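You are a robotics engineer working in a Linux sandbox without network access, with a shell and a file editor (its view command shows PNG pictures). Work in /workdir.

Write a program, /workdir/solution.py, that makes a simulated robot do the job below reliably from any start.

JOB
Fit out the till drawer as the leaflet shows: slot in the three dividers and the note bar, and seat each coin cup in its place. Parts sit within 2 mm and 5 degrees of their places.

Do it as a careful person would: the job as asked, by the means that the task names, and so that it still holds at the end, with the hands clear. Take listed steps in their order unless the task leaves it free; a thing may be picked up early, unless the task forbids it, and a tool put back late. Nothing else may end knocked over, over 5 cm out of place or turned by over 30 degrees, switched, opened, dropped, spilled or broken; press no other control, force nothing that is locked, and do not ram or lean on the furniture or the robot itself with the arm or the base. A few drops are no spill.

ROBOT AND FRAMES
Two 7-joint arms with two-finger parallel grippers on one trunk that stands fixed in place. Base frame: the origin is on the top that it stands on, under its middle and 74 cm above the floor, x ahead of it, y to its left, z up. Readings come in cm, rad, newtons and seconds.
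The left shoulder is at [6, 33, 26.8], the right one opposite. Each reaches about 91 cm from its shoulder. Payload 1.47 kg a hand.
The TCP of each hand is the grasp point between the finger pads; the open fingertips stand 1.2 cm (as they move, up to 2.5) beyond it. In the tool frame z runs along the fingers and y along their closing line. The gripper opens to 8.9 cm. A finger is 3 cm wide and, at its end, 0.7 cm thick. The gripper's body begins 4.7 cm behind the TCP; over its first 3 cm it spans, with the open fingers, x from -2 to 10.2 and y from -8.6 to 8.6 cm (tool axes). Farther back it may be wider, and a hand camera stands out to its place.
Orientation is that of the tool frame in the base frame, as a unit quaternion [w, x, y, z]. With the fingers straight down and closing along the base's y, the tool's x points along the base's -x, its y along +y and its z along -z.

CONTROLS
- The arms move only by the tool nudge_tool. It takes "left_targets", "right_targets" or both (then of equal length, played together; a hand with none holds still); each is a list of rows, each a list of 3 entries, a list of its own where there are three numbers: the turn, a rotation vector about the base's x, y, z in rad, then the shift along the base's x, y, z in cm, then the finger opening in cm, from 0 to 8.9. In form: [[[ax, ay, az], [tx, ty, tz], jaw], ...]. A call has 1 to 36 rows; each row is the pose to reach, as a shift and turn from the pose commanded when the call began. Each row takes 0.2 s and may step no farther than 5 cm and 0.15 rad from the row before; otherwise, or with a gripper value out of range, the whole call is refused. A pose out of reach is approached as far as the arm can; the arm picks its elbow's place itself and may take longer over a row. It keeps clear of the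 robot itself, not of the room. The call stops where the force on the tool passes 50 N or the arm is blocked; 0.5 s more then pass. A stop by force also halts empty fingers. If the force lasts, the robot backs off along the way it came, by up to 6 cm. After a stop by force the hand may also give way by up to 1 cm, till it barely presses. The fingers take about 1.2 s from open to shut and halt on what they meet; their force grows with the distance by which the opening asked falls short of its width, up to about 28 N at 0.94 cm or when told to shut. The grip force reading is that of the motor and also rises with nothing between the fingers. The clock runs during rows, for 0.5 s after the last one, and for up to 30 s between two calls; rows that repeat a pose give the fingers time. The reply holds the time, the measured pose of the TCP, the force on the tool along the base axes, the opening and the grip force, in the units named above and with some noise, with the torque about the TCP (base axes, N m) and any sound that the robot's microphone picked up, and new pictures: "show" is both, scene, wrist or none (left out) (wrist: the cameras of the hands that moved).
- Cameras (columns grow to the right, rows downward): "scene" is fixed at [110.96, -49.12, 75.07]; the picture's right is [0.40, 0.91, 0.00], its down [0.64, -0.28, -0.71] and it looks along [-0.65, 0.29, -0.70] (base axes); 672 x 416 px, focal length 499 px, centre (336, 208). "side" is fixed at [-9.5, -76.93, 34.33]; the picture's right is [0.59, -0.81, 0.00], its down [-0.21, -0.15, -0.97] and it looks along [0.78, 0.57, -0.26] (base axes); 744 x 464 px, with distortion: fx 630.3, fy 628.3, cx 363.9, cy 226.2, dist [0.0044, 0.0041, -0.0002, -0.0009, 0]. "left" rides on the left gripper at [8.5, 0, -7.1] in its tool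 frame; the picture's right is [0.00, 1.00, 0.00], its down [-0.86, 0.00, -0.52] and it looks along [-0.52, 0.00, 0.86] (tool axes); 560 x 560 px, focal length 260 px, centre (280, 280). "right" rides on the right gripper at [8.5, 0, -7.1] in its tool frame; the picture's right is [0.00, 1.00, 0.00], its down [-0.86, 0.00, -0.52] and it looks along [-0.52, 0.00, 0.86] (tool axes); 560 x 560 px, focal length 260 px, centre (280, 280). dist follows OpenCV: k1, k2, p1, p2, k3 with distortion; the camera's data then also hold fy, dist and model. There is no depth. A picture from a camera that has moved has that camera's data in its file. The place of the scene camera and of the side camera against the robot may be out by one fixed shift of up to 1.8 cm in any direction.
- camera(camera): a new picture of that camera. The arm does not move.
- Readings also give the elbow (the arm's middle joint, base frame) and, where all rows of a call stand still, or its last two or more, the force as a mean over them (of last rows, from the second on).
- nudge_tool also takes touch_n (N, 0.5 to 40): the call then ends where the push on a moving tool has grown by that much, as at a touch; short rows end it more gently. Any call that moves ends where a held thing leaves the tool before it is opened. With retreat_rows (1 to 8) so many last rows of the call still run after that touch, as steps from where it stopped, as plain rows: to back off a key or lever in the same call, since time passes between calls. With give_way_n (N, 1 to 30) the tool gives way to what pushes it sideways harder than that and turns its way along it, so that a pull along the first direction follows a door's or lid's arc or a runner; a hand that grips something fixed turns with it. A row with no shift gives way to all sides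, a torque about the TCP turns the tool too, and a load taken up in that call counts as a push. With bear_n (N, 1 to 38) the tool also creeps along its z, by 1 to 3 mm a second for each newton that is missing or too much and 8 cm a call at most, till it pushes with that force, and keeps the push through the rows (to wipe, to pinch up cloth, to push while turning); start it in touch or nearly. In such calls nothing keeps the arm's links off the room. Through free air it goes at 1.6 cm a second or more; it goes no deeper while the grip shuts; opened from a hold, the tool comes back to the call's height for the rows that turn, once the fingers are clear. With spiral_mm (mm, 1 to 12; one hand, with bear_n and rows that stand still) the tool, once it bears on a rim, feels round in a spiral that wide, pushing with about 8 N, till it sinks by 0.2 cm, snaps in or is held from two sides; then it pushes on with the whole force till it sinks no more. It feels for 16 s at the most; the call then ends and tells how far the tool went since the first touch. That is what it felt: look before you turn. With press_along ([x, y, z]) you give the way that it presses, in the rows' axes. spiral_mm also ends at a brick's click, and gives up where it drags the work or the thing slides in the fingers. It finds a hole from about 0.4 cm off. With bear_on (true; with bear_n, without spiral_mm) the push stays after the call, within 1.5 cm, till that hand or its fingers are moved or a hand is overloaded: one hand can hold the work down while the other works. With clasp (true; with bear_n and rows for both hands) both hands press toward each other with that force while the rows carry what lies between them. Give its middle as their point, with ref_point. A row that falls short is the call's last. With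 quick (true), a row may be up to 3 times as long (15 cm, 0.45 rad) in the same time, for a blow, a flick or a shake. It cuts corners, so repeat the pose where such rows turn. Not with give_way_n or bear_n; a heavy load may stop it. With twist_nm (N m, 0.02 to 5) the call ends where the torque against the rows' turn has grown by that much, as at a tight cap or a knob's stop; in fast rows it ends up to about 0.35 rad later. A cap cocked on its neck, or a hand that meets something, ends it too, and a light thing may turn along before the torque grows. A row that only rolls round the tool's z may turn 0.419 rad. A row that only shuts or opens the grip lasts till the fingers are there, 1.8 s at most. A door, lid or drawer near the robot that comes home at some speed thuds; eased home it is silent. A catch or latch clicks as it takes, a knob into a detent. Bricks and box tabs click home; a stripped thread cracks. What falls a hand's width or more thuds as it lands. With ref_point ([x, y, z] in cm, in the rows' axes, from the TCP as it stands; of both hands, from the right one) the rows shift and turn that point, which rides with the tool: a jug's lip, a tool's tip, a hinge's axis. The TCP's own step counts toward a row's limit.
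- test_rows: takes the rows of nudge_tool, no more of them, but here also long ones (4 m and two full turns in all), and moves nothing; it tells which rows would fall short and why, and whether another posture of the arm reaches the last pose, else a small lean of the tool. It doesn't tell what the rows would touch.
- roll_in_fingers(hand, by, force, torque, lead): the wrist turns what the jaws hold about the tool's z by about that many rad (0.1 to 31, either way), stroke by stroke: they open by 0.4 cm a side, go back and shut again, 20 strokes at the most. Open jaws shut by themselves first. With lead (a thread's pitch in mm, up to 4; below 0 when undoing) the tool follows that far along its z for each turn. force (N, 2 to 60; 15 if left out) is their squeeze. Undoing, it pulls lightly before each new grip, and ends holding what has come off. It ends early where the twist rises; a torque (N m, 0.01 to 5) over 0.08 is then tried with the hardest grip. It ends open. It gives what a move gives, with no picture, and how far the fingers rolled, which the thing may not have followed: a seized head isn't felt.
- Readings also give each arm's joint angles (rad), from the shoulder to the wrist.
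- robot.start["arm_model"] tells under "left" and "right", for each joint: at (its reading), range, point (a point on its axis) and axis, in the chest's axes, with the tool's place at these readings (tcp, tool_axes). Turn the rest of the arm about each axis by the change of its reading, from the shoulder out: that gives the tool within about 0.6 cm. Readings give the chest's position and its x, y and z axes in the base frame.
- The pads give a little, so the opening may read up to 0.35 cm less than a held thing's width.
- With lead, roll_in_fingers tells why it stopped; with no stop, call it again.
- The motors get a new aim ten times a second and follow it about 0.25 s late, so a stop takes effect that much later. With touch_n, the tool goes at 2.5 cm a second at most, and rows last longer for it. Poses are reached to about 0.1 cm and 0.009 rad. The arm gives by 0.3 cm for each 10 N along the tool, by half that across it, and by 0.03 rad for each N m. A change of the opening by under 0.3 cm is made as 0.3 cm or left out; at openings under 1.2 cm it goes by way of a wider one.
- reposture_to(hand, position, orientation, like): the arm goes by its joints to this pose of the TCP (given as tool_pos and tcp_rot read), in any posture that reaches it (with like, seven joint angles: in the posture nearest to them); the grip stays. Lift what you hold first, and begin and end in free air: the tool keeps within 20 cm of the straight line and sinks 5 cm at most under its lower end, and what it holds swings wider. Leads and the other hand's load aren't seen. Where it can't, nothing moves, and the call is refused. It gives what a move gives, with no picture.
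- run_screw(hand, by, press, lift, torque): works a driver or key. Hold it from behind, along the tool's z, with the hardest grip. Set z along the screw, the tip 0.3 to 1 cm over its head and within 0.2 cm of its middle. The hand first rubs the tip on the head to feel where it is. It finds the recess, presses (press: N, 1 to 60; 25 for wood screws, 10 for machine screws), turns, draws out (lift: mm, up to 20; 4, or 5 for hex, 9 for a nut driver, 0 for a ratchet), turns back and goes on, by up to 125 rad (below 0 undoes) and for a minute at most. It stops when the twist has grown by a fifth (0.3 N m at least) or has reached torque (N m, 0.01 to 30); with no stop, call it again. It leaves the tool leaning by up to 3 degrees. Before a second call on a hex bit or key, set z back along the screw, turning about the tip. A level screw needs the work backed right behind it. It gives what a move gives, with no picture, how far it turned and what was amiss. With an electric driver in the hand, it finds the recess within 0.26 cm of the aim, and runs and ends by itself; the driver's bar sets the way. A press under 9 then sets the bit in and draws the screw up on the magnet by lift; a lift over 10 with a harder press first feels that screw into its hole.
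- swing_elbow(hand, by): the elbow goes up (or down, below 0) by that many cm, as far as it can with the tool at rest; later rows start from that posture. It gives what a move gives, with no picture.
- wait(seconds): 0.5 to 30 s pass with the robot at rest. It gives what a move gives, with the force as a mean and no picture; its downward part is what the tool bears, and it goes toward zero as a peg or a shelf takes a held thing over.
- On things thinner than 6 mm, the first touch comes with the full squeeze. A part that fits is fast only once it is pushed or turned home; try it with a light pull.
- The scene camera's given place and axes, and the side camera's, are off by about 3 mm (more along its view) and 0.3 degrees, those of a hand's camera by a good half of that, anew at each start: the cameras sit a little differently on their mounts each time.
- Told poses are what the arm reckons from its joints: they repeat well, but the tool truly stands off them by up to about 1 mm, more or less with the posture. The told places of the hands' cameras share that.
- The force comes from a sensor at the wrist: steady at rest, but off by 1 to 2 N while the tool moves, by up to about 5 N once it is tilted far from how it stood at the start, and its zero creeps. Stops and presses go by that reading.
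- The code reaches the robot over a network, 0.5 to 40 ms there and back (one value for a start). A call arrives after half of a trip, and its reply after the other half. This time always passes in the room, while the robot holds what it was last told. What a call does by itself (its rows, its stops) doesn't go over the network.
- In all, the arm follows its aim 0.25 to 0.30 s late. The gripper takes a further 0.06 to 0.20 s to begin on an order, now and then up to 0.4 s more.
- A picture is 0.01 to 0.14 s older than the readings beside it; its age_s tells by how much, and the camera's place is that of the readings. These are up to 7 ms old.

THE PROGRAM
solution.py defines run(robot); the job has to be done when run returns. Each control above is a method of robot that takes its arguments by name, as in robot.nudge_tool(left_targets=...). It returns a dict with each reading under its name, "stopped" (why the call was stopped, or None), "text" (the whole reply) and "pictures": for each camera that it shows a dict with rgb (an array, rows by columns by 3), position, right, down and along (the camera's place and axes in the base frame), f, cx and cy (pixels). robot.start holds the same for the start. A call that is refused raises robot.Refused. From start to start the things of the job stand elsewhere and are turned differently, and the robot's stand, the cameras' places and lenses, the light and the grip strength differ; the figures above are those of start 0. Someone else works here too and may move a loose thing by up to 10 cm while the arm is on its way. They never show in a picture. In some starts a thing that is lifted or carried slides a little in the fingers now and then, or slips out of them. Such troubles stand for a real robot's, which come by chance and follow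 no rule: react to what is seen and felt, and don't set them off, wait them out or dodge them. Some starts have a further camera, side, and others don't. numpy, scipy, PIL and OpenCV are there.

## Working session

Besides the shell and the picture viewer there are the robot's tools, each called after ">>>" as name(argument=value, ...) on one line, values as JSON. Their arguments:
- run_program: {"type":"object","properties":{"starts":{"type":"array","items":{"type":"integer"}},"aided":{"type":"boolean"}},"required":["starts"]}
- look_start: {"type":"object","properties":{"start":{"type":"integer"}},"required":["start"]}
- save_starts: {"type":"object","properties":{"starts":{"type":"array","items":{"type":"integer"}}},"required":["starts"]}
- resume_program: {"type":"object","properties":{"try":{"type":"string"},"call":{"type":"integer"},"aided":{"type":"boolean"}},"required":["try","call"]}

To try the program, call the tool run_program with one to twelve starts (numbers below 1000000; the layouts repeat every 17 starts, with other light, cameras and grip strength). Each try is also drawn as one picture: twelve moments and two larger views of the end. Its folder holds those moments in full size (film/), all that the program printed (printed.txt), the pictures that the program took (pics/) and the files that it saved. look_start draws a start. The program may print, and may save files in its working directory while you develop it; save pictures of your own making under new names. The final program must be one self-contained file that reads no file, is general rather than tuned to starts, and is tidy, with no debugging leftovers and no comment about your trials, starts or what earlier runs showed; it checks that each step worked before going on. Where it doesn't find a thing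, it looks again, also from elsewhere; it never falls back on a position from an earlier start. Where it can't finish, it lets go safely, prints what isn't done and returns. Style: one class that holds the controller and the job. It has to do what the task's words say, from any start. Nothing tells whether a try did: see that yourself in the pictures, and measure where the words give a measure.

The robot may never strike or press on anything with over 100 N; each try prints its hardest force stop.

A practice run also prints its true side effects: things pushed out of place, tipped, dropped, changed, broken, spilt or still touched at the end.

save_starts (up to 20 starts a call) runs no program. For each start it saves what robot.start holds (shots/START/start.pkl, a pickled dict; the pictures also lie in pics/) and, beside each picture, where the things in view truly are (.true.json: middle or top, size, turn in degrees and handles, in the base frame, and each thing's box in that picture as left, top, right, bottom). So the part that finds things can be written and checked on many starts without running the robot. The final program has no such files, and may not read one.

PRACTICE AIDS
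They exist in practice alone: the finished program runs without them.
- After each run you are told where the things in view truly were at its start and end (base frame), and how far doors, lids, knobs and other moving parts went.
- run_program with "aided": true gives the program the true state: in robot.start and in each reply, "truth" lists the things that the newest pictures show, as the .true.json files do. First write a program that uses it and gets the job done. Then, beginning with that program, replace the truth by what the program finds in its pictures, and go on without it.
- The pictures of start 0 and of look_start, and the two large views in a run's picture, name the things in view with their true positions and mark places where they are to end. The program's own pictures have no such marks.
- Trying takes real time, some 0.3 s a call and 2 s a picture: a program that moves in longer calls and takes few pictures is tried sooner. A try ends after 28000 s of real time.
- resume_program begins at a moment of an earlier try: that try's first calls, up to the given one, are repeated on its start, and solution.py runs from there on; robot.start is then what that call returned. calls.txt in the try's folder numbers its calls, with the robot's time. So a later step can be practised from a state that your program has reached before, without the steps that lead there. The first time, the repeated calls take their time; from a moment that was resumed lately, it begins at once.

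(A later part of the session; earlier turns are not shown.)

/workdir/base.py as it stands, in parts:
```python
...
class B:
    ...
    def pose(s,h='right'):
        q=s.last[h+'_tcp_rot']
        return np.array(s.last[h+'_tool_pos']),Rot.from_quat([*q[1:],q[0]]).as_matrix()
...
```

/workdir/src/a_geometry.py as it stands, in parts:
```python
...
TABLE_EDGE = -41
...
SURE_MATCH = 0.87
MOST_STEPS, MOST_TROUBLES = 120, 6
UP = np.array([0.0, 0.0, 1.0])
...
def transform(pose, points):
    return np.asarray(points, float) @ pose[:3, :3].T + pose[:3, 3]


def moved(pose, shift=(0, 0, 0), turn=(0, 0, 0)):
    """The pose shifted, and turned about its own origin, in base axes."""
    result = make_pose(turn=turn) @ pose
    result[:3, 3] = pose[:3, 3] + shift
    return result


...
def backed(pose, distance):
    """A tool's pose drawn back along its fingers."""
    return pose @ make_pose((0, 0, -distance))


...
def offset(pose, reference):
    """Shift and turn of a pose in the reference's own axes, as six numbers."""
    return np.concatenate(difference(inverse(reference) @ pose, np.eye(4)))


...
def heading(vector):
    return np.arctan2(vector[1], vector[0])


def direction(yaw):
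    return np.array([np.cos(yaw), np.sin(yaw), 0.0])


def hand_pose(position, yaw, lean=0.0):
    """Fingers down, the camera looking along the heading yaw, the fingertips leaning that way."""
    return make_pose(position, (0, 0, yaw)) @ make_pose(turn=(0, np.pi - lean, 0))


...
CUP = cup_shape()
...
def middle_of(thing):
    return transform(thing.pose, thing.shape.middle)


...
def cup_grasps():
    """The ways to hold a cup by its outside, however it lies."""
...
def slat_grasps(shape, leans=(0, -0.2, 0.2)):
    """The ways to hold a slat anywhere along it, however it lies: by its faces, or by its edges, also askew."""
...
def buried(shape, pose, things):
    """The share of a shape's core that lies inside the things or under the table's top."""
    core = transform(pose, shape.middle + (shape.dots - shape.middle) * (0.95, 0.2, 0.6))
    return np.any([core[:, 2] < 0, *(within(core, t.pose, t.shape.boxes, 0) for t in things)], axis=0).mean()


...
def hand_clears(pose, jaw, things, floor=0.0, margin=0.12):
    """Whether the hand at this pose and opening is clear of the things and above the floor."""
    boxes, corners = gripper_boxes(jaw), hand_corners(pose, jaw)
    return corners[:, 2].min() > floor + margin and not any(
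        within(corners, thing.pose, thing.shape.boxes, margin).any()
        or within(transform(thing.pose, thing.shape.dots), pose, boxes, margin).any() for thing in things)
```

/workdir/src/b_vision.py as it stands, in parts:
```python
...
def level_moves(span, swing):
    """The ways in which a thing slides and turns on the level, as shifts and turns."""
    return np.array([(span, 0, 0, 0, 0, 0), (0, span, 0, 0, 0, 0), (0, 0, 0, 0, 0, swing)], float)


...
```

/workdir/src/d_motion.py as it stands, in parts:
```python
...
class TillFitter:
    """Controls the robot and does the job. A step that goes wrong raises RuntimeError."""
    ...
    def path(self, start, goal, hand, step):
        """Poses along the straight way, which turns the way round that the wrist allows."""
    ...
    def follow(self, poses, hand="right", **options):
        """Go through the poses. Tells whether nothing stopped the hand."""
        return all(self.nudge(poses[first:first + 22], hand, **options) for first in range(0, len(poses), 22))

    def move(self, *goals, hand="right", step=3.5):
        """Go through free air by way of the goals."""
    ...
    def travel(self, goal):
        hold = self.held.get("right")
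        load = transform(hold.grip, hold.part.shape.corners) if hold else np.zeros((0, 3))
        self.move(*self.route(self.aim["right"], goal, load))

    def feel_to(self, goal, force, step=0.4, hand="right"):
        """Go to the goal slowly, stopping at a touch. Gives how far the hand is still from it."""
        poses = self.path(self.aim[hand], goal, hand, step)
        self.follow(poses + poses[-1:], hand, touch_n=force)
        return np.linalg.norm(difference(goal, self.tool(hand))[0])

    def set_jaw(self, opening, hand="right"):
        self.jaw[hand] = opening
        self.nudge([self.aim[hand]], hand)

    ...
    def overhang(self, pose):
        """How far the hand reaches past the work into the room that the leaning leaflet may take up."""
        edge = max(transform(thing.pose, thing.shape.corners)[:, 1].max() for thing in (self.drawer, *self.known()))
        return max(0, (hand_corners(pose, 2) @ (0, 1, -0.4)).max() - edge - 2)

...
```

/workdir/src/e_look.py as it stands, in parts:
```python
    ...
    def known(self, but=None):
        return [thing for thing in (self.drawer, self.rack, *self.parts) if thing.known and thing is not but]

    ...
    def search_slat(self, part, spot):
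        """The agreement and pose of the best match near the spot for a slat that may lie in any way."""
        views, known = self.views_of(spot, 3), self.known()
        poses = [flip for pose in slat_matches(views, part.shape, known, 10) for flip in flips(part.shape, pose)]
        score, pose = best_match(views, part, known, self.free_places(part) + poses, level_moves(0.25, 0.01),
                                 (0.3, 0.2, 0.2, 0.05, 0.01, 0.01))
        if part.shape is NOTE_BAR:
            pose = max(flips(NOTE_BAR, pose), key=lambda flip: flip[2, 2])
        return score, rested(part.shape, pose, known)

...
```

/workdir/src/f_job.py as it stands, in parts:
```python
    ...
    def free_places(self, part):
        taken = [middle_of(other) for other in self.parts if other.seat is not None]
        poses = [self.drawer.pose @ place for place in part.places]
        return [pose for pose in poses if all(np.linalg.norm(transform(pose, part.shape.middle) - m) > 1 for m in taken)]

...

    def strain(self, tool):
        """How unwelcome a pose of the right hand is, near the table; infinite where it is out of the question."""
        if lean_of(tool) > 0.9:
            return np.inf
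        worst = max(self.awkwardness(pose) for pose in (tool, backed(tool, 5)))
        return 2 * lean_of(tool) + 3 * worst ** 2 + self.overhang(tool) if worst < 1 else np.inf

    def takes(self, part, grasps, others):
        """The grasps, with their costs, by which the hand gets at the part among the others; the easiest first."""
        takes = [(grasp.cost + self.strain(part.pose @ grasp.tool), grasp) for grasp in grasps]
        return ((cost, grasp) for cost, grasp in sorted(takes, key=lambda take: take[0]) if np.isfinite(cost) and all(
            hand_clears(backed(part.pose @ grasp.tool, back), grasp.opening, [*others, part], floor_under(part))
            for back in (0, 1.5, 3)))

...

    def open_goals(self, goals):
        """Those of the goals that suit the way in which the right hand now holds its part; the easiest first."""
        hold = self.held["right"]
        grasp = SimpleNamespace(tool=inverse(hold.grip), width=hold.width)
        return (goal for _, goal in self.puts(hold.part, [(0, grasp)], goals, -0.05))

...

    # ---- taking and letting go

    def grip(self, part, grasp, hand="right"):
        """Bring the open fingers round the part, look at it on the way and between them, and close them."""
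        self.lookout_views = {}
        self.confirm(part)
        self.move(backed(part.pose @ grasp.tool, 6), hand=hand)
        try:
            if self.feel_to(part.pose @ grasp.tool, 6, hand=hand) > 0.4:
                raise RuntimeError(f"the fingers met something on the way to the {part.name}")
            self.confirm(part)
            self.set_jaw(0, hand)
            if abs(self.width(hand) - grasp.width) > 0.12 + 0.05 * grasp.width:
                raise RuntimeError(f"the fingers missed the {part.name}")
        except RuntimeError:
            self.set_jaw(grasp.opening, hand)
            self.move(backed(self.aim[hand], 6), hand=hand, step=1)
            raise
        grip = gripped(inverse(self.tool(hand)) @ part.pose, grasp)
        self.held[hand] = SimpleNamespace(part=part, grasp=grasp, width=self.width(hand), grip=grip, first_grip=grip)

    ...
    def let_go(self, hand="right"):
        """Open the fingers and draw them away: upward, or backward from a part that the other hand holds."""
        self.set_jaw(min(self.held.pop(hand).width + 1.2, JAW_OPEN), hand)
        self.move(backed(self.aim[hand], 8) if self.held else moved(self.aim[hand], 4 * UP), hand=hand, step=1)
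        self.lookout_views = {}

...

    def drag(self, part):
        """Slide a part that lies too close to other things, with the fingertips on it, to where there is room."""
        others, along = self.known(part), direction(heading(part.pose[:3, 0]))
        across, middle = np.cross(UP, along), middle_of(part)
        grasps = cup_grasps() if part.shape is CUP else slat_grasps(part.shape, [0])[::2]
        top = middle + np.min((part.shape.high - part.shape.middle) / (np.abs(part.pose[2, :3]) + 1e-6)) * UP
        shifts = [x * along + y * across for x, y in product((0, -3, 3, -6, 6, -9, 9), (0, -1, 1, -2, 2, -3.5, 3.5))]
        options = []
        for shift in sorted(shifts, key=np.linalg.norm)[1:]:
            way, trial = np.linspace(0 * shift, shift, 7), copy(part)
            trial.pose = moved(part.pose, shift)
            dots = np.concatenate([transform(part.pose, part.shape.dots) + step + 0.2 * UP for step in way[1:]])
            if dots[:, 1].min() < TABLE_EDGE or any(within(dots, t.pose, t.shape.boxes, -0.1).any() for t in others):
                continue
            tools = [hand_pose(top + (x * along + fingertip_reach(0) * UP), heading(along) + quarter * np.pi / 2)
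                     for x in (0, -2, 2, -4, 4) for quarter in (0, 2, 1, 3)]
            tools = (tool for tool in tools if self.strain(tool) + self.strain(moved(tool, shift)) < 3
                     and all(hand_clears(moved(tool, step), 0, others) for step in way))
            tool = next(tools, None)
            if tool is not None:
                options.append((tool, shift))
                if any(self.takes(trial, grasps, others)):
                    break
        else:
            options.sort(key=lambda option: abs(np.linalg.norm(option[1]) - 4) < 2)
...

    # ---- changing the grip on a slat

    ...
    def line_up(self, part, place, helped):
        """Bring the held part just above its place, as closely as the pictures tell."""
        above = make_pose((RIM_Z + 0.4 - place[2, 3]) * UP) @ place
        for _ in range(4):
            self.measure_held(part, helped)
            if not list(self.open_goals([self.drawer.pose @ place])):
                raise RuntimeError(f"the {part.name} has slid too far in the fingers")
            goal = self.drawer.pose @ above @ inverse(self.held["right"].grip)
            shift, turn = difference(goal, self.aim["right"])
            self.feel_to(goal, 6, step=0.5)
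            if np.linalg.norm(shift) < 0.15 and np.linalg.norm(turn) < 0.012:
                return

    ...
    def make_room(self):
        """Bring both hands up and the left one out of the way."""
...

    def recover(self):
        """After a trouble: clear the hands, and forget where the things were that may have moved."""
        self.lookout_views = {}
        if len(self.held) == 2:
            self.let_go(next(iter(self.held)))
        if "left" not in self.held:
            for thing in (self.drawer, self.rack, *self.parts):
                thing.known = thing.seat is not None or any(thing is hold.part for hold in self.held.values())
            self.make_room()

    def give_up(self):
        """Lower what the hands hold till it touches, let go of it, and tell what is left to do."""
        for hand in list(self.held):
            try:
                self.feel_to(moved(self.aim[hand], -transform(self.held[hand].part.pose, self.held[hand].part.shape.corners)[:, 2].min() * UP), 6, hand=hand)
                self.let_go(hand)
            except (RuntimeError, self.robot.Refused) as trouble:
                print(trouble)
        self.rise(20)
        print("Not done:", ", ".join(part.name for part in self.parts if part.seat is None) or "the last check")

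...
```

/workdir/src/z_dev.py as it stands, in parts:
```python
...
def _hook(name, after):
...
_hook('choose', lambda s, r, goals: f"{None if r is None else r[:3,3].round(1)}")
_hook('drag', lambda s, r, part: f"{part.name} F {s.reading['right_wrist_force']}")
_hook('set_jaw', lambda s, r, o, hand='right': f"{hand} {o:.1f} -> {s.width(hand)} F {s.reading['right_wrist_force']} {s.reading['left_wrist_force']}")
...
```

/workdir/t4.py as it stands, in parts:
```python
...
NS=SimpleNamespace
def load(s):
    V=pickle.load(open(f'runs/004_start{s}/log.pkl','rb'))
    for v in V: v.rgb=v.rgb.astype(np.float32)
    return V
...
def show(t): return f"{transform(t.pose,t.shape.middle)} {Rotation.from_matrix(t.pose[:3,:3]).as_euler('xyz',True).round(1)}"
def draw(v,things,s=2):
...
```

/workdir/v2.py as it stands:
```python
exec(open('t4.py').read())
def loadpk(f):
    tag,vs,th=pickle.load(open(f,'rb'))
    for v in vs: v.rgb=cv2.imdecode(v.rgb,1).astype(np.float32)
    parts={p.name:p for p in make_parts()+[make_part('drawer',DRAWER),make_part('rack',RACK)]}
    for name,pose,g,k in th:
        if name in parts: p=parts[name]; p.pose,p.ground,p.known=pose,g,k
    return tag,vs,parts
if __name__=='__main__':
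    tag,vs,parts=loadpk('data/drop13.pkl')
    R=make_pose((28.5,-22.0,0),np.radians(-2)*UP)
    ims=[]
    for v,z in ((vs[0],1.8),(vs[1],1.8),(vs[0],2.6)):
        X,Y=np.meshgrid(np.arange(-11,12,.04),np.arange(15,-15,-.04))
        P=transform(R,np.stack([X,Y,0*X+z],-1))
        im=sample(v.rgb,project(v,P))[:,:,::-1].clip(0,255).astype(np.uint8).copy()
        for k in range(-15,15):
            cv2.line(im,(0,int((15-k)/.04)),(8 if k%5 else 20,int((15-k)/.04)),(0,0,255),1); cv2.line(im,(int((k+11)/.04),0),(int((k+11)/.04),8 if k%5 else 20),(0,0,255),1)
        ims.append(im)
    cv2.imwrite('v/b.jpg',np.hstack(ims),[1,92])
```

>>> run_program(starts=[3,5,9,16])

```text
start 3: the program ran to its end; ended at 445 s after 272 calls; force stops 0; side effects: none; picture: runs/020_start3/film.png
truly, at the start (base frame, cm): till drawer middle [54.8, -15.0, 2.8], turned 0.0 degrees; walnut coin divider middle [24.9, -19.7, 2.9], turned 107.0 degrees; birch note divider middle [20.8, -21.0, 2.9], turned 107.0 degrees; birch note divider middle [29.0, -18.5, 2.9], turned -73.0 degrees; walnut note bar middle [33.2, -17.2, 3.5], turned 107.0 degrees; red coin cup middle [71.9, -7.2, 3.3], turned -80.0 degrees; yellow coin cup middle [75.1, -31.1, 3.6], turned 85.0 degrees; blue coin cup middle [83.7, -12.6, 3.2], turned 88.0 degrees; till drawer leaflet middle [49.4, 16.5, 13.3], turned 9.0 degrees; divider parts board middle [27.0, -19.1, 1.3], turned 17.0 degrees
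truly, at the end (base frame, cm): till drawer middle [54.8, -15.0, 2.8], turned 0.0 degrees; walnut coin divider middle [54.9, -19.2, 2.9], turned -180.0 degrees; birch note divider middle [58.7, -14.0, 2.9], turned 90.0 degrees; birch note divider middle [50.9, -14.0, 2.9], turned 90.0 degrees; walnut note bar middle [54.8, -10.0, 5.2], turned -180.0 degrees; red coin cup middle [47.1, -22.3, 3.0], turned -180.0 degrees; yellow coin cup middle [54.9, -22.3, 3.0], turned 0.0 degrees; blue coin cup middle [62.7, -22.2, 3.0], turned 0.0 degrees; coin cup board middle [77.8, -20.6, 0.6], turned 11.0 degrees; till drawer leaflet middle [49.4, 16.5, 13.3], turned 9.0 degrees; divider parts board middle [26.9, -19.1, 1.3], turned 17.0 degrees
the first note divider slipped out of the fingers
the second note divider slipped out of the fingers

start 5: the program ran to its end; ended at 578 s after 341 calls; force stops 0; side effects: none; picture: runs/020_start5/film.png
truly, at the start (base frame, cm): till drawer middle [55.8, -15.8, 2.8], turned 1.0 degrees; walnut coin divider middle [27.4, -20.3, 2.9], turned 87.0 degrees; birch note divider middle [23.1, -20.1, 2.9], turned 87.0 degrees; birch note divider middle [31.7, -20.6, 2.9], turned -93.0 degrees; walnut note bar middle [36.1, -20.8, 3.5], turned 87.0 degrees; red coin cup middle [75.5, -11.0, 3.6], turned -102.0 degrees; yellow coin cup middle [77.2, -34.4, 3.6], turned 98.0 degrees; blue coin cup middle [75.1, -23.0, 3.6], turned 83.0 degrees; till drawer leaflet middle [49.3, 14.5, 13.3], turned -2.0 degrees; divider parts board middle [29.6, -20.5, 1.3], turned -3.0 degrees
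truly, at the end (base frame, cm): till drawer middle [55.9, -15.8, 2.8], turned 1.0 degrees; walnut coin divider middle [56.0, -20.0, 2.9], turned 1.0 degrees; birch note divider middle [52.0, -14.9, 2.9], turned 91.0 degrees; birch note divider middle [59.8, -14.7, 2.9], turned 91.0 degrees; walnut note bar middle [55.7, -10.8, 5.2], turned 1.0 degrees; red coin cup middle [48.3, -23.2, 3.0], turned -179.0 degrees; yellow coin cup middle [56.1, -23.1, 3.0], turned -179.0 degrees; blue coin cup middle [63.9, -22.9, 3.0], turned -179.0 degrees; coin cup board middle [76.7, -23.5, 0.6], turned 0.0 degrees; till drawer leaflet middle [49.3, 14.5, 13.3], turned -2.0 degrees; divider parts board middle [29.5, -20.4, 1.3], turned -3.0 degrees
the first note divider slipped out of the fingers
the second note divider slipped out of the fingers
the red cup has slid too far in the fingers

start 9: the program ran to its end; ended at 647 s after 353 calls; force stops 0; side effects: none; picture: runs/020_start9/film.png
truly, at the start (base frame, cm): till drawer middle [54.5, -15.7, 2.8], turned 0.0 degrees; walnut coin divider middle [27.7, -20.9, 2.9], turned 84.0 degrees; birch note divider middle [23.4, -20.4, 2.9], turned 84.0 degrees; birch note divider middle [32.0, -21.3, 2.9], turned -96.0 degrees; walnut note bar middle [36.4, -21.8, 3.5], turned 84.0 degrees; red coin cup middle [73.2, -17.0, 3.6], turned -94.0 degrees; yellow coin cup middle [76.2, -33.8, 3.6], turned 167.0 degrees; blue coin cup middle [81.7, -22.0, 3.6], turned -141.0 degrees; till drawer leaflet middle [44.1, 15.8, 13.3], turned 9.0 degrees; divider parts board middle [29.9, -21.1, 1.3], turned -6.0 degrees
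truly, at the end (base frame, cm): till drawer middle [55.0, -15.6, 2.8], turned 1.0 degrees; walnut coin divider middle [55.0, -19.8, 2.9], turned -179.0 degrees; birch note divider middle [51.1, -14.6, 2.9], turned 91.0 degrees; birch note divider middle [58.8, -14.5, 2.9], turned 91.0 degrees; walnut note bar middle [54.9, -10.6, 5.2], turned -179.0 degrees; red coin cup middle [47.3, -22.9, 3.0], turned 1.0 degrees; yellow coin cup middle [77.1, -32.5, 3.6], turned 176.0 degrees; blue coin cup middle [81.7, -22.0, 3.6], turned -141.0 degrees; coin cup board middle [77.9, -22.2, 0.6], turned -5.0 degrees; till drawer leaflet middle [44.1, 15.8, 13.3], turned 9.0 degrees
the coin divider slipped out of the fingers
the first note divider slipped out of the fingers
the first note divider slipped out of the fingers
the note bar slipped out of the fingers
the fingers missed the note bar
the yellow cup slipped out of the fingers
Not done: yellow cup, blue cup

start 16: the program ran to its end; ended at 3181 s after 1120 calls; force stops 0; side effects: none; picture: runs/020_start16/film.png
truly, at the start (base frame, cm): till drawer middle [53.9, -23.3, 2.8], turned -174.0 degrees; walnut coin divider middle [26.4, -21.8, 2.9], turned 91.0 degrees; birch note divider middle [22.1, -21.9, 2.9], turned 91.0 degrees; birch note divider middle [30.7, -21.8, 2.9], turned -89.0 degrees; walnut note bar middle [35.1, -21.7, 3.5], turned 91.0 degrees; red coin cup middle [73.6, -11.0, 3.6], turned 157.0 degrees; yellow coin cup middle [78.3, -33.4, 3.6], turned -40.0 degrees; blue coin cup middle [73.2, -23.5, 3.6], turned -113.0 degrees; till drawer leaflet middle [44.0, 16.3, 13.3], turned 6.0 degrees; divider parts board middle [28.6, -21.8, 1.3], turned 1.0 degrees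; coin cup board middle [76.1, -22.3, 0.6], turned 3.0 degrees
truly, at the end (base frame, cm): till drawer middle [53.9, -23.3, 2.8], turned -174.0 degrees; walnut coin divider middle [53.4, -19.1, 2.9], turned 6.0 degrees; birch note divider middle [57.8, -23.9, 2.9], turned -84.0 degrees; birch note divider middle [32.8, -22.8, 2.6], turned -90.0 degrees; walnut note bar middle [36.5, -22.2, 3.5], turned 91.0 degrees; red coin cup middle [73.6, -11.0, 3.6], turned 157.0 degrees; yellow coin cup middle [78.3, -33.4, 3.6], turned -40.0 degrees; blue coin cup middle [73.2, -23.5, 3.6], turned -113.0 degrees; till drawer leaflet middle [44.0, 16.3, 13.3], turned 6.0 degrees; divider parts board middle [29.0, -22.3, 1.3], turned 0.0 degrees
the coin divider slipped out of the fingers
the hand can't get at the coin divider
the hand can't get at the coin divider
the hand can't get at the coin divider
the second note divider slipped out of the fingers
the right hand did not get to [37.8  5.  19. ]
Not done: second note divider, note bar, red cup, yellow cup, blue cup
```

```bash
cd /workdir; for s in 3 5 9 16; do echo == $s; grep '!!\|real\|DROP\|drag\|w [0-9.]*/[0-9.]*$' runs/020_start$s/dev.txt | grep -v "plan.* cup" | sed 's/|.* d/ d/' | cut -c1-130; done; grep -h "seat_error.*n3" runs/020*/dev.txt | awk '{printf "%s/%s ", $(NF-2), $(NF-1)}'
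```

```text
== 3
[34] plan: coin divider tool [0.2 0.  4.2] z [-0.2   0.   -0.98] w 0.6/2.4
[76] plan: first note divider tool [-0.   0.   4.2] z [ 0.  0. -1.] w 0.6/2.4
DROP first note divider at row 1 of 22
[93] !! nudge: the first note divider slipped out of the fingers  d9
[110] plan: first note divider tool [-0.   0.   4.2] z [ 0.  0. -1.] w 0.6/2.4
[159] plan: second note divider tool [0.5 0.  4.4] z [-0.38  0.   -0.92] w 0.6/2.4
DROP second note divider at row 4 of 17
[174] !! nudge: the second note divider slipped out of the fingers  d18
[204] plan: second note divider tool [0.1 0.  4.2] z [-0.1  0.  -1. ] w 0.6/2.4
[246] plan: note bar tool [-0.   0.   2.2] z [ 0.  0. -1.] w 1.2/3.0
real 638 cpu 80
== 5
[39] plan: coin divider tool [0.1 0.  4.2] z [-0.1  0.  -1. ] w 0.6/2.4
[85] plan: first note divider tool [-0.   0.   4.2] z [ 0.  0. -1.] w 0.6/2.4
DROP first note divider at row 8 of 22
[102] !! nudge: the first note divider slipped out of the fingers  d9
[130] plan: first note divider tool [0.3 0.  4.4] z [-0.29  0.   -0.96] w 0.6/2.4
[172] plan: second note divider tool [6.  2.1 2.2] z [ 0. -1.  0.] w 4.5/6.1
DROP second note divider at row 7 of 16
[191] !! nudge: the second note divider slipped out of the fingers  d20
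[239] plan: second note divider tool [0.  1.5 1.9] z [ 0.   -0.97  0.25] w 4.5/6.1
[297] plan: second note divider tool [-0.   0.   4.2] z [ 0.  0. -1.] w 0.6/2.4
[338] plan: note bar tool [ 9.  -1.9  0.9] z [0. 1. 0.] w 1.8/3.4
[384] plan: note bar tool [-0.1  0.   2.2] z [ 0.1  0.  -1. ] w 1.2/3.0
[458] !! line_up: the red cup has slid too far in the fingers  d49
real 807 cpu 113
== 9
[35] plan: coin divider tool [0.1 0.  4.2] z [-0.1  0.  -1. ] w 0.6/2.4
DROP coin divider at row 7 of 19
[60] !! nudge: the coin divider slipped out of the fingers  d3
[124] plan: coin divider tool [ 0.  -2.1  2.2] z [0. 1. 0.] w 4.5/6.1
[175] plan: coin divider tool [0.1 0.  4.2] z [-0.1  0.  -1. ] w 0.6/2.4
[224] plan: first note divider tool [-0.   0.   4.2] z [ 0.  0. -1.] w 0.6/2.4
DROP first note divider at row 1 of 22
[240] !! nudge: the first note divider slipped out of the fingers  d19
[257] plan: first note divider tool [0.3 0.  4.4] z [-0.29  0.   -0.96] w 0.6/2.4
[282] !! nudge: the first note divider slipped out of the fingers  d22
[300] plan: first note divider tool [0.3 0.  4.4] z [-0.29  0.   -0.96] w 0.6/2.4
[345] plan: second note divider tool [-0.   0.   4.2] z [ 0.  0. -1.] w 0.6/2.4
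[386] plan: note bar tool [-0.   0.   2.2] z [ 0.  0. -1.] w 1.2/3.0
DROP note bar at row 6 of 18
[403] !! nudge: the note bar slipped out of the fingers  d38
[435] plan: note bar tool [-6.  -0.   2.6] z [ 0.  0. -1.] w 1.2/2.8
[457] !! grip: the fingers missed the note bar  d42
[494] plan: note bar tool [-4.5 -0.   2.6] z [ 0.  0. -1.] w 1.2/2.8
[540] plan: note bar tool [0.1 0.  2.2] z [-0.1  0.  -1. ] w 1.2/3.0
[646] !! nudge: the yellow cup slipped out of the fingers  d62
real 877 cpu 143
== 16
[34] plan: coin divider tool [0.2 0.  4.2] z [-0.2   0.   -0.98] w 0.6/2.4
DROP coin divider at row 4 of 20
[59] !! nudge: the coin divider slipped out of the fingers  d3
[114] !! drag: the hand can't get at the coin divider  d7
[177] !! drag: the hand can't get at the coin divider  d11
[241] !! drag: the hand can't get at the coin divider  d15
[329] drag: coin divider F [-0.4, 0.1, 0.4]
[360] plan: coin divider tool [8.5 1.6 2.2] z [ 0.2  -0.98  0.  ] w 4.5/6.1
[416] plan: coin divider tool [-0.1  0.   4.2] z [ 0.1  0.  -1. ] w 0.6/2.4
[459] plan: first note divider tool [0.5 0.  4.4] z [-0.38  0.   -0.92] w 0.6/2.4
[503] plan: second note divider tool [-0.   0.   4.2] z [ 0.  0. -1.] w 0.6/2.4
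DROP second note divider at row 4 of 12
[520] !! nudge: the second note divider slipped out of the fingers  d40
[619] drag: second note divider F [-0.2, -0.4, 0.5]
[656] drag: second note divider F [-0.2, -0.5, 0.7]
[692] drag: second note divider F [-0.4, -0.4, 0.5]
[728] drag: second note divider F [-0.3, -0.5, 0.6]
[764] drag: second note divider F [-0.2, -0.6, 0.4]
[799] drag: second note divider F [-0.2, -0.8, 0.7]
[834] drag: second note divider F [-0.4, -0.8, 0.4]
[868] drag: second note divider F [-0.4, -0.7, 0.1]
[904] drag: second note divider F [-0.2, -0.5, 0.2]
[1206] drag: second note divider F [-0.3, -0.2, -0.2]
[1244] drag: second note divider F [-0.4, -0.1, -0.1]
[1278] drag: second note divider F [-0.3, -0.2, -0.2]
[1313] drag: second note divider F [-0.4, -0.1, 0.1]
[1347] drag: second note divider F [-0.3, -0.6, -0.1]
[1382] drag: second note divider F [-0.5, -0.5, 0.2]
[1417] drag: second note divider F [-0.4, -0.6, 0.0]
[1452] drag: second note divider F [-0.7, -0.7, 0.0]
[1486] drag: second note divider F [-0.6, -0.5, 0.3]
[1520] drag: second note divider F [-0.3, -0.2, -0.1]
[1556] drag: second note divider F [-0.6, -0.5, 0.1]
[1591] drag: second note divider F [-0.8, -0.5, 0.0]
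[1625] drag: second note divider F [-0.9, -0.5, 0.2]
[1661] drag: second note divider F [-1.2, -0.6, 0.1]
[1696] drag: second note divider F [-1.3, -0.5, 0.0]
[1729] drag: second note divider F [-1.1, -0.4, 0.0]
[1764] drag: second note divider F [-0.6, -0.5, 0.5]
[2014] drag: second note divider F [0.3, -0.6, -0.3]
[2279] drag: second note divider F [-0.4, -0.4, -0.7]
[2556] drag: second note divider F [-0.9, 0.0, -0.6]
[2827] drag: second note divider F [-0.6, -0.5, -1.1]
[2911] drag: second note divider F [-0.7, -0.4, -0.8]
[2996] drag: second note divider F [-1.2, -0.9, -1.2]
[3111] drag: second note divider F [-0.8, -0.6, -1.5]
[3180] !! move: the right hand did not get to [37.8  5.  19. ]  d167
real 4199 cpu 1233
0.14/0.94 0.11/0.87 0.15/0.91 0.15/0.93 0.20/0.48 0.16/0.67 0.11/0.81 0.05/0.95 0.10/0.87 0.09/0.89 0.14/0.88 0.11/0.62 0.10/0.68 0.08/0.84 
```

```bash
cd /workdir; grep -n "search_slat\|drag\|feel_to\|find_rack" runs/020_start16/dev.txt | cut -c1-150 | sed -n '1,6p;14,24p'; echo ...; awk '/DROP second/{f=1} f' runs/020_start16/dev.txt | grep "search_slat\|drag\|feel_to\|find_rack" | cut -c1-150 | head -22
```

```text
9:[34] find_rack: [ 28.69 -21.83   1.25] [0.  0.1 0.4] [1, 1, 1, 1, 0, 0, 0]
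14:[53] feel_to: short 0.06 F [-0.2, 0.1, 0.2] T [-0.01, -0.03, 0.01] w 2.4 
26:[76] find_rack: [ 28.64 -21.85   1.28] [-0.   0.   0.4] [0, 1, 1, 0, 0, 0, 0]
29:[90] search_slat: coin divider (28, -21) 0.92 [ 32.92 -21.3    3.27] [-53.8  -0.3 -90. ] d4
31:[90] search_slat: note bar (28, -21) 0.58 [ 35.3  -21.77   3.59] [72.   0.5 89.6] d5
35:[114] search_slat: note bar (35, -22) 0.92 [ 35.36 -21.74   3.33] [ -1.   -0.5 -90.3] d6
67:[217] search_slat: coin divider (28, -21) 0.90 [ 32.93 -21.3    3.22] [52.9  0.3 90. ] d12
69:[217] search_slat: note bar (28, -21) 0.63 [ 35.28 -21.76   3.57] [-71.9  -0.7 -90.6] d13
73:[241] search_slat: note bar (35, -22) 0.92 [ 35.37 -21.77   3.31] [ -0.6  -0.4 -90.3] d14
77:[241] !! drag: the hand can't get at the coin divider | None w 0.0 [ 34.97 -20.76  19.03] [-0.122, -0.56, 0.483, 2.611, 0.29, 1.058, 1.717] d15
83:[268] find_rack: [ 28.64 -21.87   1.26] [0.  0.  0.4] [0, 1, 1, 0, 0, 0, 0]
86:[281] search_slat: coin divider (28, -21) 0.88 [ 32.92 -21.33   3.3 ] [53.4 -0.6 90.1] d16
88:[281] search_slat: note bar (28, -21) 0.55 [ 35.28 -21.77   3.64] [-71.   -1.  -90.7] d17
92:[306] search_slat: note bar (35, -22) 0.94 [ 35.35 -21.74   3.3 ] [ 0.3  0.6 89.8] d18
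97:[321] feel_to: short 0.97 F [-0.8, -0.3, 0.9] T [0.01, -0.07, 0.0] w 0.0 stopped in row 14 (rig
98:[329] drag: coin divider F [-0.4, 0.1, 0.4]
103:[344] search_slat: coin divider (28, -21) 0.87 [ 33.08 -15.07   2.59] [-68.6  -0.  -89.9] d19
...
[536] find_rack: [ 28.72 -21.84   1.26] [ 0.  -0.   0.2] [1, 1, 0, 0, 0, 0, 0]
[552] search_slat: second note divider (40, -31) 0.50 [ 36.82 -21.96   5.09] [ 4.   0.4 90.8] d41
[569] search_slat: second note divider (53, -19) 0.61 [ 35.67 -21.49   3.48] [138.    0.6 -90. ] d42
[585] search_slat: second note divider (36, -21) 0.79 [ 33.19 -22.73   2.71] [107.   -0.  -89.2] d43
[593] search_slat: second note divider (28, -21) 0.92 [ 33.22 -22.75   2.67] [106.1  -0.4 -89. ] d44
[593] search_slat: note bar (28, -21) 0.89 [ 36.31 -21.78   3.47] [ -0.3  -0.  -89.4] d45
[616] feel_to: short 0.87 F [-0.6, -0.8, 1.8] T [0.07, -0.05, -0.03] w 0.0 stopped in row 15 (rig
[619] drag: second note divider F [-0.2, -0.4, 0.5]
[632] search_slat: second note divider (28, -21) 0.89 [ 32.99 -22.76   2.65] [107.1  -0.6 -88. ] d46
[652] feel_to: short 0.83 F [-1.1, -1.3, 1.5] T [0.12, -0.06, -0.02] w 0.0 stopped in row 14 (rig
[656] drag: second note divider F [-0.2, -0.5, 0.7]
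[666] search_slat: second note divider (28, -21) 0.90 [ 32.88 -22.74   2.67] [106.8  -0.7 -88.5] d47
[689] feel_to: short 0.74 F [0.1, -0.5, 0.7] T [0.09, 0.0, -0.01] w 0.0 stopped in row 14 (rig
[692] drag: second note divider F [-0.4, -0.4, 0.5]
[702] search_slat: second note divider (28, -21) 0.88 [ 32.85 -22.74   2.67] [106.9  -0.8 -88.6] d48
[725] feel_to: short 0.74 F [-0.3, -0.8, 1.3] T [0.12, -0.06, -0.01] w 0.0 stopped in row 14 (rig
[728] drag: second note divider F [-0.3, -0.5, 0.6]
[738] search_slat: second note divider (28, -21) 0.88 [ 32.81 -22.76   2.63] [107.1  -0.4 -88.7] d49
[760] feel_to: short 0.82 F [-0.5, -0.7, 1.3] T [0.08, -0.02, -0.01] w 0.0 stopped in row 14 (rig
[764] drag: second note divider F [-0.2, -0.6, 0.4]
[773] search_slat: second note divider (28, -21) 0.90 [ 32.78 -22.74   2.56] [106.6  -0.6 -88.9] d50
[795] feel_to: short 0.85 F [-0.9, -0.7, 1.8] T [0.09, -0.01, -0.01] w 0.0 stopped in row 14 (rig
```

```bash
cd /workdir; python - <<'EOF'
exec(open('v2.py').read().split("if __name__")[0])
ims=[]
for n in (6,19,45,60):
    tag,vs,parts=loadpk(f'runs/020_start16/d{n:03d}.pkl')
    kn=[p for p in parts.values() if p.known]
    ims.append(np.vstack([cv2.resize(draw(v,kn)[60:760,200:1000],None,fx=.55,fy=.55,interpolation=cv2.INTER_AREA) for v in vs[:2]]))
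cv2.imwrite('v/b.jpg',np.hstack(ims),[1,92])
EOF
```

```text
(no output)
```

View /workdir/v/b.jpg

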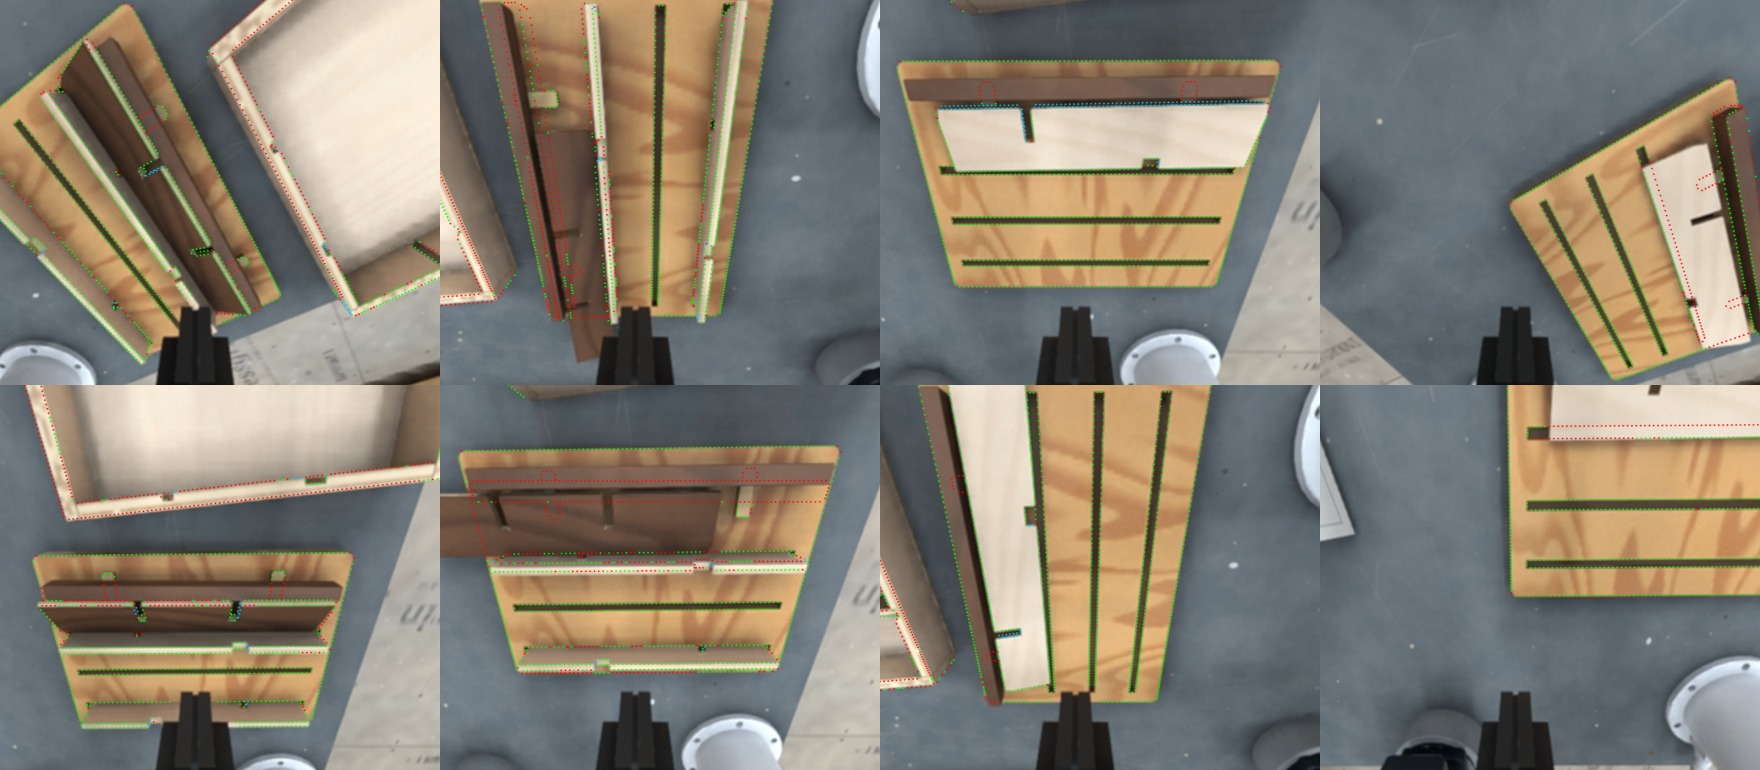

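```bash
cd /workdir; awk '/DROP note bar/{f=1} f' runs/020_start9/dev.txt | grep -v "travel\|STEP" | cut -c1-170 | head -24; echo; grep -B12 '!! nudge: the yellow' runs/020_start9/dev.txt | grep -v STEP| cut -c1-150; echo; grep -B8 -A12 '!! line_up' runs/020_start5/dev.txt | grep -v STEP | cut -c1-150
```

```text
DROP note bar at row 6 of 18
[403] !! nudge: the note bar slipped out of the fingers | dropped w 0.0 [ 46.48 -15.57  11.7 ] [0.353, 0.068, 0.058, 2.307, -0.01, 0.771, -0.454] d38
[419] find_rack: [ 29.9  -21.05   1.24] [ 0.   0.  -5.4] [1, 1, 1, 0, 0, 0, 0]
[435] search_slat: note bar (53, -19) 0.95 [ 44.39 -17.05   4.72] [-2.9 17.4 74.7] d39
[435] plan: note bar None
[435] plan: note bar tool [-6.  -0.   2.6] z [ 0.  0. -1.] w 1.2/2.8
[447] confirm: note bar [ 44.57 -17.16   4.73] [-2.5 17.4 75.3] 0.81 d40
[452] feel_to: short 0.03 F [0.3, -0.3, -0.2] T [-0.01, 0.06, -0.01] w 2.81 
[452] confirm: note bar [ 44.58 -17.16   4.74] [-2.6 17.4 75.2] 0.73 d41
[454] set_jaw: right 0.0 -> 1.48 F [-1.2, -1.2, 0.2] [0.2, 0.3, 0.2]
[455] set_jaw: right 2.8 -> 2.83 F [0.2, -0.5, -0.2] [0.2, 0.4, 0.3]
[457] !! grip: the fingers missed the note bar | None w 2.83 [ 43.39 -20.35  13.87] [-0.229, -0.007, 0.682, 2.309, -0.297, 1.023, -0.686] d42
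[474] find_rack: [ 29.9  -21.06   1.24] [ 0.   0.  -5.4] [1, 1, 1, 0, 0, 0, 0]
[494] search_slat: note bar (53, -19) 0.94 [ 45.19 -17.17   4.99] [  -9.6  -17.9 -111.3] d43
[494] plan: note bar None
[494] plan: note bar tool [-4.5 -0.   2.6] z [ 0.  0. -1.] w 1.2/2.8
[507] confirm: note bar [ 45.3  -17.23   4.97] [  -9.5  -18.  -111. ] 0.86 d44
[512] feel_to: short 0.11 F [0.2, -0.5, 0.2] T [0.05, 0.04, 0.01] w 2.81 
[512] confirm: note bar [ 45.27 -17.24   4.98] [  -9.3  -18.  -111. ] 0.86 d45
[513] set_jaw: right 0.0 -> 1.2 F [0.1, -0.8, 0.0] [0.3, 0.3, 0.3]
[515] choose: None
[528] confirm: note bar [ 37.93 -17.    21.03] [ -0.1 -34.9 109.2] 0.85 d46
[533] feel_to: short 0.07 F [0.3, -0.2, -0.3] T [0.0, 0.06, 0.06] w 1.2 
[533] confirm: note bar [ 37.94 -17.01  21.04] [ -0.1 -34.9 109.2] 0.86 d47

[624] measure_held: d59 off [-0.3   0.46  0.82] [ 1.9 10.4 -0.9] ag 0.77 0.95 grip [-0.28 -0.04  3.89]
[626] set_jaw: right 1.7 -> 1.69 F [0.2, -0.4, 0.1] [0.1, 0.6, 0.1]
[628] seat_error: red cup 0.15 0.43 n1
[628] plan: yellow cup tool [-0.2  0.   3.9] z [ 0.2   0.   -0.98] w 0.5/1.9
[636] travel: [ 76. -35.  12.] [ 0.1  1.  -0.3  0.9  0.5  1.3  1.5] roll 1.8
[636] confirm: yellow cup [ 76.22 -33.76   3.57] [-0.2 -1.1 77. ] 0.94 d60
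[641] feel_to: short 0.07 F [0.3, 0.0, 0.3] T [-0.03, 0.08, 0.03] w 2.0 
[641] confirm: yellow cup [ 76.19 -33.76   3.57] [-0.4 -1.  76.6] 0.90 d61
[643] set_jaw: right 0.0 -> 0.47 F [0.4, -0.2, 0.5] [0.1, 0.5, 0.1]
[644] choose: [ 55.  -22.8   0.6]
[646] !! nudge: the yellow cup slipped out of the fingers | stopped in row 5 (right hand): the held thing left the tool; the commanded pose is now the

[448] confirm: red cup [ 75.46 -10.99   3.54] [ -0.1   0.1 167.6] 0.93 d46
[449] set_jaw: right 0.0 -> 0.53 F [-0.1, 0.5, 0.6] [-0.1, 0.2, -0.1]
[451] choose: [ 48.3 -23.3   0.5]
[456] travel: [ 48. -24.  13.] [-0.7  0.   0.8  2.3  0.4  0.8 -1.8] roll -1.4
[456] measure_held: d47 off [-0.68 -0.04 88.75] [-3.8 -2.3  0.6] ag 0.94 0.95 grip [-0.75 -0.02  3.84]
[458] feel_to: short 0.06 F [0.3, -0.2, -0.2] T [0.02, 0.06, 0.0] w 0.49 
[458] measure_held: d48 off [-0.05  0.22 54.22] [ 3.4 -2.9  0.5] ag 0.94 0.95 grip [-0.76 -0.04  3.79]
[458] !! line_up: the red cup has slid too far in the fingers | None w 0.49 [ 48.23 -23.65   9.8 ] [-0.745, 0.113, 0.859, 2.389, 0.34, 0.675, -1.752] 
[468] travel: [ 53. -19.  26.] [ 0.1  0.1  0.2  1.9 -0.   1.2  0.3] roll 0.3
[468] choose: [ 48.2 -23.3   0.6]
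[476] travel: [ 48. -23.  13.] [ 0.1  0.1  0.3  2.2 -0.4  1.   2.2] roll 1.8
[476] measure_held: d50 off [ 0.55  0.66 89.25] [-0.7 17.9  0.1] ag 0.92 0.98 grip [-0.81  0.05  3.8 ]
[479] feel_to: short 0.08 F [0.2, 0.9, -0.2] T [-0.1, 0.05, -0.02] w 0.49 
[479] measure_held: d51 off [ 0.35  0.5  54.16] [0.9 4.2 1.3] ag 0.93 0.97 grip [-0.8   0.01  3.8 ]
[480] feel_to: short 0.07 F [0.3, 0.8, -0.3] T [-0.1, 0.06, -0.03] w 0.49 
[480] line_up: aim err [-0.3  0.4  0.3 -3.6  0.7  1.1]
[482] feel_to: short 0.02 F [0.2, 0.8, -0.3] T [-0.11, 0.06, -0.02] w 0.49 
[482] measure_held: d52 off [ 0.28  0.28 41.45] [1.1 1.  0.1] ag 0.91 0.88 grip [-0.81  0.05  3.78]
```

```bash
cd /workdir; python - <<'EOF'
p='src/f_job.py'; s=open(p).read()
old=s[s.index("    def drag(self, part):"):s.index("    # ---- changing the grip on a slat")]
new='''    def drag(self, part):
        """Slide a part that lies too close to other things, with the fingertips on it, to where there is room."""
        for shift in self.roomy_shifts(part):
            tool = self.finger_rest(part, shift)
            if tool is not None:
                break
        else:
            raise RuntimeError(f"the hand can't get at the {part.name}")
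        self.attempts.append(moved(part.pose, shift))
        self.jaw["right"] = 0
        self.travel(backed(tool, 5))
        self.feel_to(backed(tool, -1), 5)
        self.follow(self.path(self.aim["right"], moved(self.aim["right"], shift), "right", 0.4), bear_n=5)
        self.move(backed(self.aim["right"], 5), step=1)
        self.forget()

'''
s=s.replace(old,new)
s=s.replace('''    # ---- taking and letting go
''','''    def roomy_shifts(self, part):
        """Ways to slide a part: first those after which it can be taken, and of them lengthwise and untried ones."""
        others, along = self.known(part), direction(heading(part.pose[:3, 0]))
        grasps = cup_grasps() if part.shape is CUP else slat_grasps(part.shape, [0])[::2]
        options = []
        for x, y in product((-4, 4, -7, 7, 0), (0, -1.5, 1.5, -3.5, 3.5)):
            shift = x * along + y * np.cross(UP, along)
            way = [moved(part.pose, share * shift + 0.2 * UP) for share in (0.25, 0.5, 0.75, 1)]
            blocked = max(buried(part.shape, pose, others) for pose in way)
            if shift.any() and transform(way[-1], part.shape.corners)[:, 1].min() > TABLE_EDGE:
                options.append((0.1 * abs(x) + abs(y) + 30 * blocked + 3 * self.tried(way[-1]), shift))
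        options.sort(key=lambda option: option[0])
        trial = copy(part)
        for _, shift in options[:10]:
            trial.pose = moved(part.pose, shift)
            if any(self.takes(trial, grasps, others)):
                yield shift
        yield from (shift for _, shift in options)

    def finger_rest(self, part, shift):
        """A pose in which the closed fingertips touch the part from above and can go along with it, if any."""
        middle, along = middle_of(part), direction(heading(part.pose[:3, 0]))
        length, width = min(part.shape.high[0], 8), np.abs(np.cross(UP, along) @ part.pose[:3, :3]) @ (
            part.shape.high - part.shape.middle)
        for x, y, quarter in product((0, -0.25, 0.25, -0.5, 0.5), (0, -0.4, 0.4, -0.8, 0.8), (0, 2, 1, 3)):
            spot = middle + x * length * along + y * width * np.cross(UP, along)
            tools = (hand_pose(spot + rise * UP, heading(along) + quarter * np.pi / 2) for rise in np.arange(8, 1, -0.15))
            tool = next((tool for tool in tools if not hand_clears(tool, 0, [part], margin=0)), None)
            if tool is not None and self.strain(tool) + self.strain(moved(tool, shift)) < 4 and all(
                    hand_clears(moved(tool, share * shift), 0, self.known(part)) for share in np.linspace(0, 1, 5)):
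                return tool
        return None

    # ---- taking and letting go
''')
s=s.replace('''    def strain(self, tool):''','''    def tried(self, pose):
        """How often about this pose of the hand, or of a dragged part, has been tried in vain."""
        return sum(np.abs(offset(pose, other) / np.repeat([1, 0.2], 3)).max() < 1 for other in self.attempts)

    def strain(self, tool):''')
s=s.replace("+ self.overhang(tool) if worst","+ self.overhang(tool) + self.tried(tool) if worst")
s=s.replace('''        except RuntimeError:
            self.set_jaw(grasp.opening, hand)''','''        except RuntimeError:
            self.attempts.append(part.pose @ grasp.tool)
            self.set_jaw(grasp.opening, hand)''')
s=s.replace('''    def open_goals(self, goals):''','''    def open_goals(self, goals, margin=-0.05):''').replace("goals, -0.05))","goals, margin))")
s=s.replace("self.open_goals([self.drawer.pose @ place]))","self.open_goals([self.drawer.pose @ place], -0.18))")
old=s[s.index("    def recover(self):"):s.index("    def give_up(self):")]
new='''    def forget(self):
        """Forget where the things were that may have moved."""
        self.lookout_views = {}
        for thing in (self.drawer, self.rack, *self.parts):
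            thing.known = thing.seat is not None or any(thing is hold.part for hold in self.held.values())

    def recover(self):
        """After a trouble: leave a part to the hand that took it last, and make ready to look around."""
        if len(self.held) == 2:
            self.let_go(next(iter(self.held)))
        if "left" not in self.held:
            self.forget()
            self.make_room()

'''
s=s.replace(old,new); open(p,'w').write(s)
p='src/d_motion.py'; s=open(p).read()
s=s.replace("        self.lookout_views = {}\n","        self.lookout_views = {}\n        self.attempts = []\n"); open(p,'w').write(s)
p='src/e_look.py'; s=open(p).read()
s=s.replace("self.free_places(part) + poses, level_moves(0.25, 0.01),\n                                 (0.3","[part.pose, *self.free_places(part), *poses],\n                                 level_moves(0.25, 0.01), (0.3"); open(p,'w').write(s)
p='src/z_dev.py'; s=open(p).read()
s=s.replace("_hook('drag',","_hook('finger_rest', lambda s, r, part, shift: f\"{shift.round(1)} {None if r is None else r[:3,3].round(1)}\")\n_hook('drag',"); open(p,'w').write(s)
EOF
sed -i 's/MOST_STEPS, MOST_TROUBLES = 120, 6/MOST_STEPS, MOST_TROUBLES = 90, 10/' src/a_geometry.py; ./build.sh
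cat > t12.py <<'EOF'
# offline: load a saved STEP state: f=state(run,n)
exec(open('t4.py').read()); _src=''.join(open(f).read() for f in sorted(glob.glob('src/[a-y]_*.py'))); exec(_src)
def state(run,n):
    st,things,held,_=pickle.load(open(f'runs/{run}/s{n}.pkl','rb'))
    f=TillFitter(NS(start={**st['reading'],'arm_model':{h:{'point':[[6,y,0]]} for h,y in (('left',33),('right',-33))}}))
    vars(f).update(st); f.reachable=lambda *a,**k:True
    for t,d in zip((f.drawer,f.rack,*f.parts),things): vars(t).update(d)
    f.held={h:NS(**{**o,'part':f.parts[o['part']]}) for h,o in held.items()}
    return f
EOF
grep -B4 "!! drag\|drag: second" runs/020_start16/dev.txt | grep STEP | head -4 | tr '\n' ' '; awk '/STEP/{s=$2} /drag:/{printf "%s ", s}' runs/020_start16/dev.txt
```

```text
1714 solution.py
STEP 45 STEP 64 STEP 82 45 64 82 100 248 260 271 283 295 307 319 331 343 437 449 460 471 482 493 505 517 529 541 553 565 577 588 600 612 623 713 802 897 985 1016 1046 1088 
```

```bash
cd /workdir; python - <<'EOF'
exec(open('t12.py').read())
for n,i in ((45,0),(64,0),(82,0),(248,2),(343,2)):
    f=state('020_start16',n); p=f.parts[i]; t0=time.time(); out=[]
    for k in range(3):
        for sh in f.roomy_shifts(p):
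            t=f.finger_rest(p,sh)
            if t is not None: break
        out.append((sh.round(1).tolist(),None if t is None else (t[:3,3]-middle_of(p)).round(1).tolist())); f.attempts.append(moved(p.pose,sh))
    print(n,show(p),out,round(time.time()-t0))
EOF
```

```text
45 [ 32.92 -21.3    3.27] [-53.8  -0.3 -90. ] [([-0.0, 4.0, -0.0], [0.0, 0.0, 3.2]), ([0.0, -4.0, 0.0], [0.0, 0.0, 3.2]), ([-0.0, 7.0, -0.0], [0.0, 0.0, 3.2])] 1
64 [ 32.88 -21.3    3.26] [-54.3  -0.6 -90. ] [([-0.0, 4.0, -0.0], [0.0, 0.0, 3.2]), ([0.0, -4.0, 0.0], [0.0, 0.0, 3.2]), ([-0.0, 7.0, -0.0], [0.0, 0.0, 3.2])] 1
82 [ 32.93 -21.3    3.22] [52.9  0.3 90. ] [([0.0, -7.0, 0.0], [0.0, 0.0, 3.3]), ([-0.0, 7.0, 0.0], [0.0, 0.0, 3.3]), ([0.0, -7.0, 0.0], [0.0, 0.0, 3.3])] 2
248 [ 33.22 -22.75   2.67] [106.1  -0.4 -89. ] [([-0.1, 4.0, -0.0], [0.0, 0.0, 2.9]), ([0.1, -4.0, 0.0], [0.0, 0.0, 2.9]), ([-0.1, 7.0, -0.0], [0.0, 0.0, 2.9])] 1
343 [ 32.68 -22.75   2.57] [105.4  -0.4 -89.3] [([-0.0, 4.0, -0.0], [0.0, 0.0, 2.9]), ([0.0, -4.0, 0.0], [0.0, 0.0, 2.9]), ([-0.1, 7.0, -0.0], [0.0, 0.0, 2.9])] 1
```

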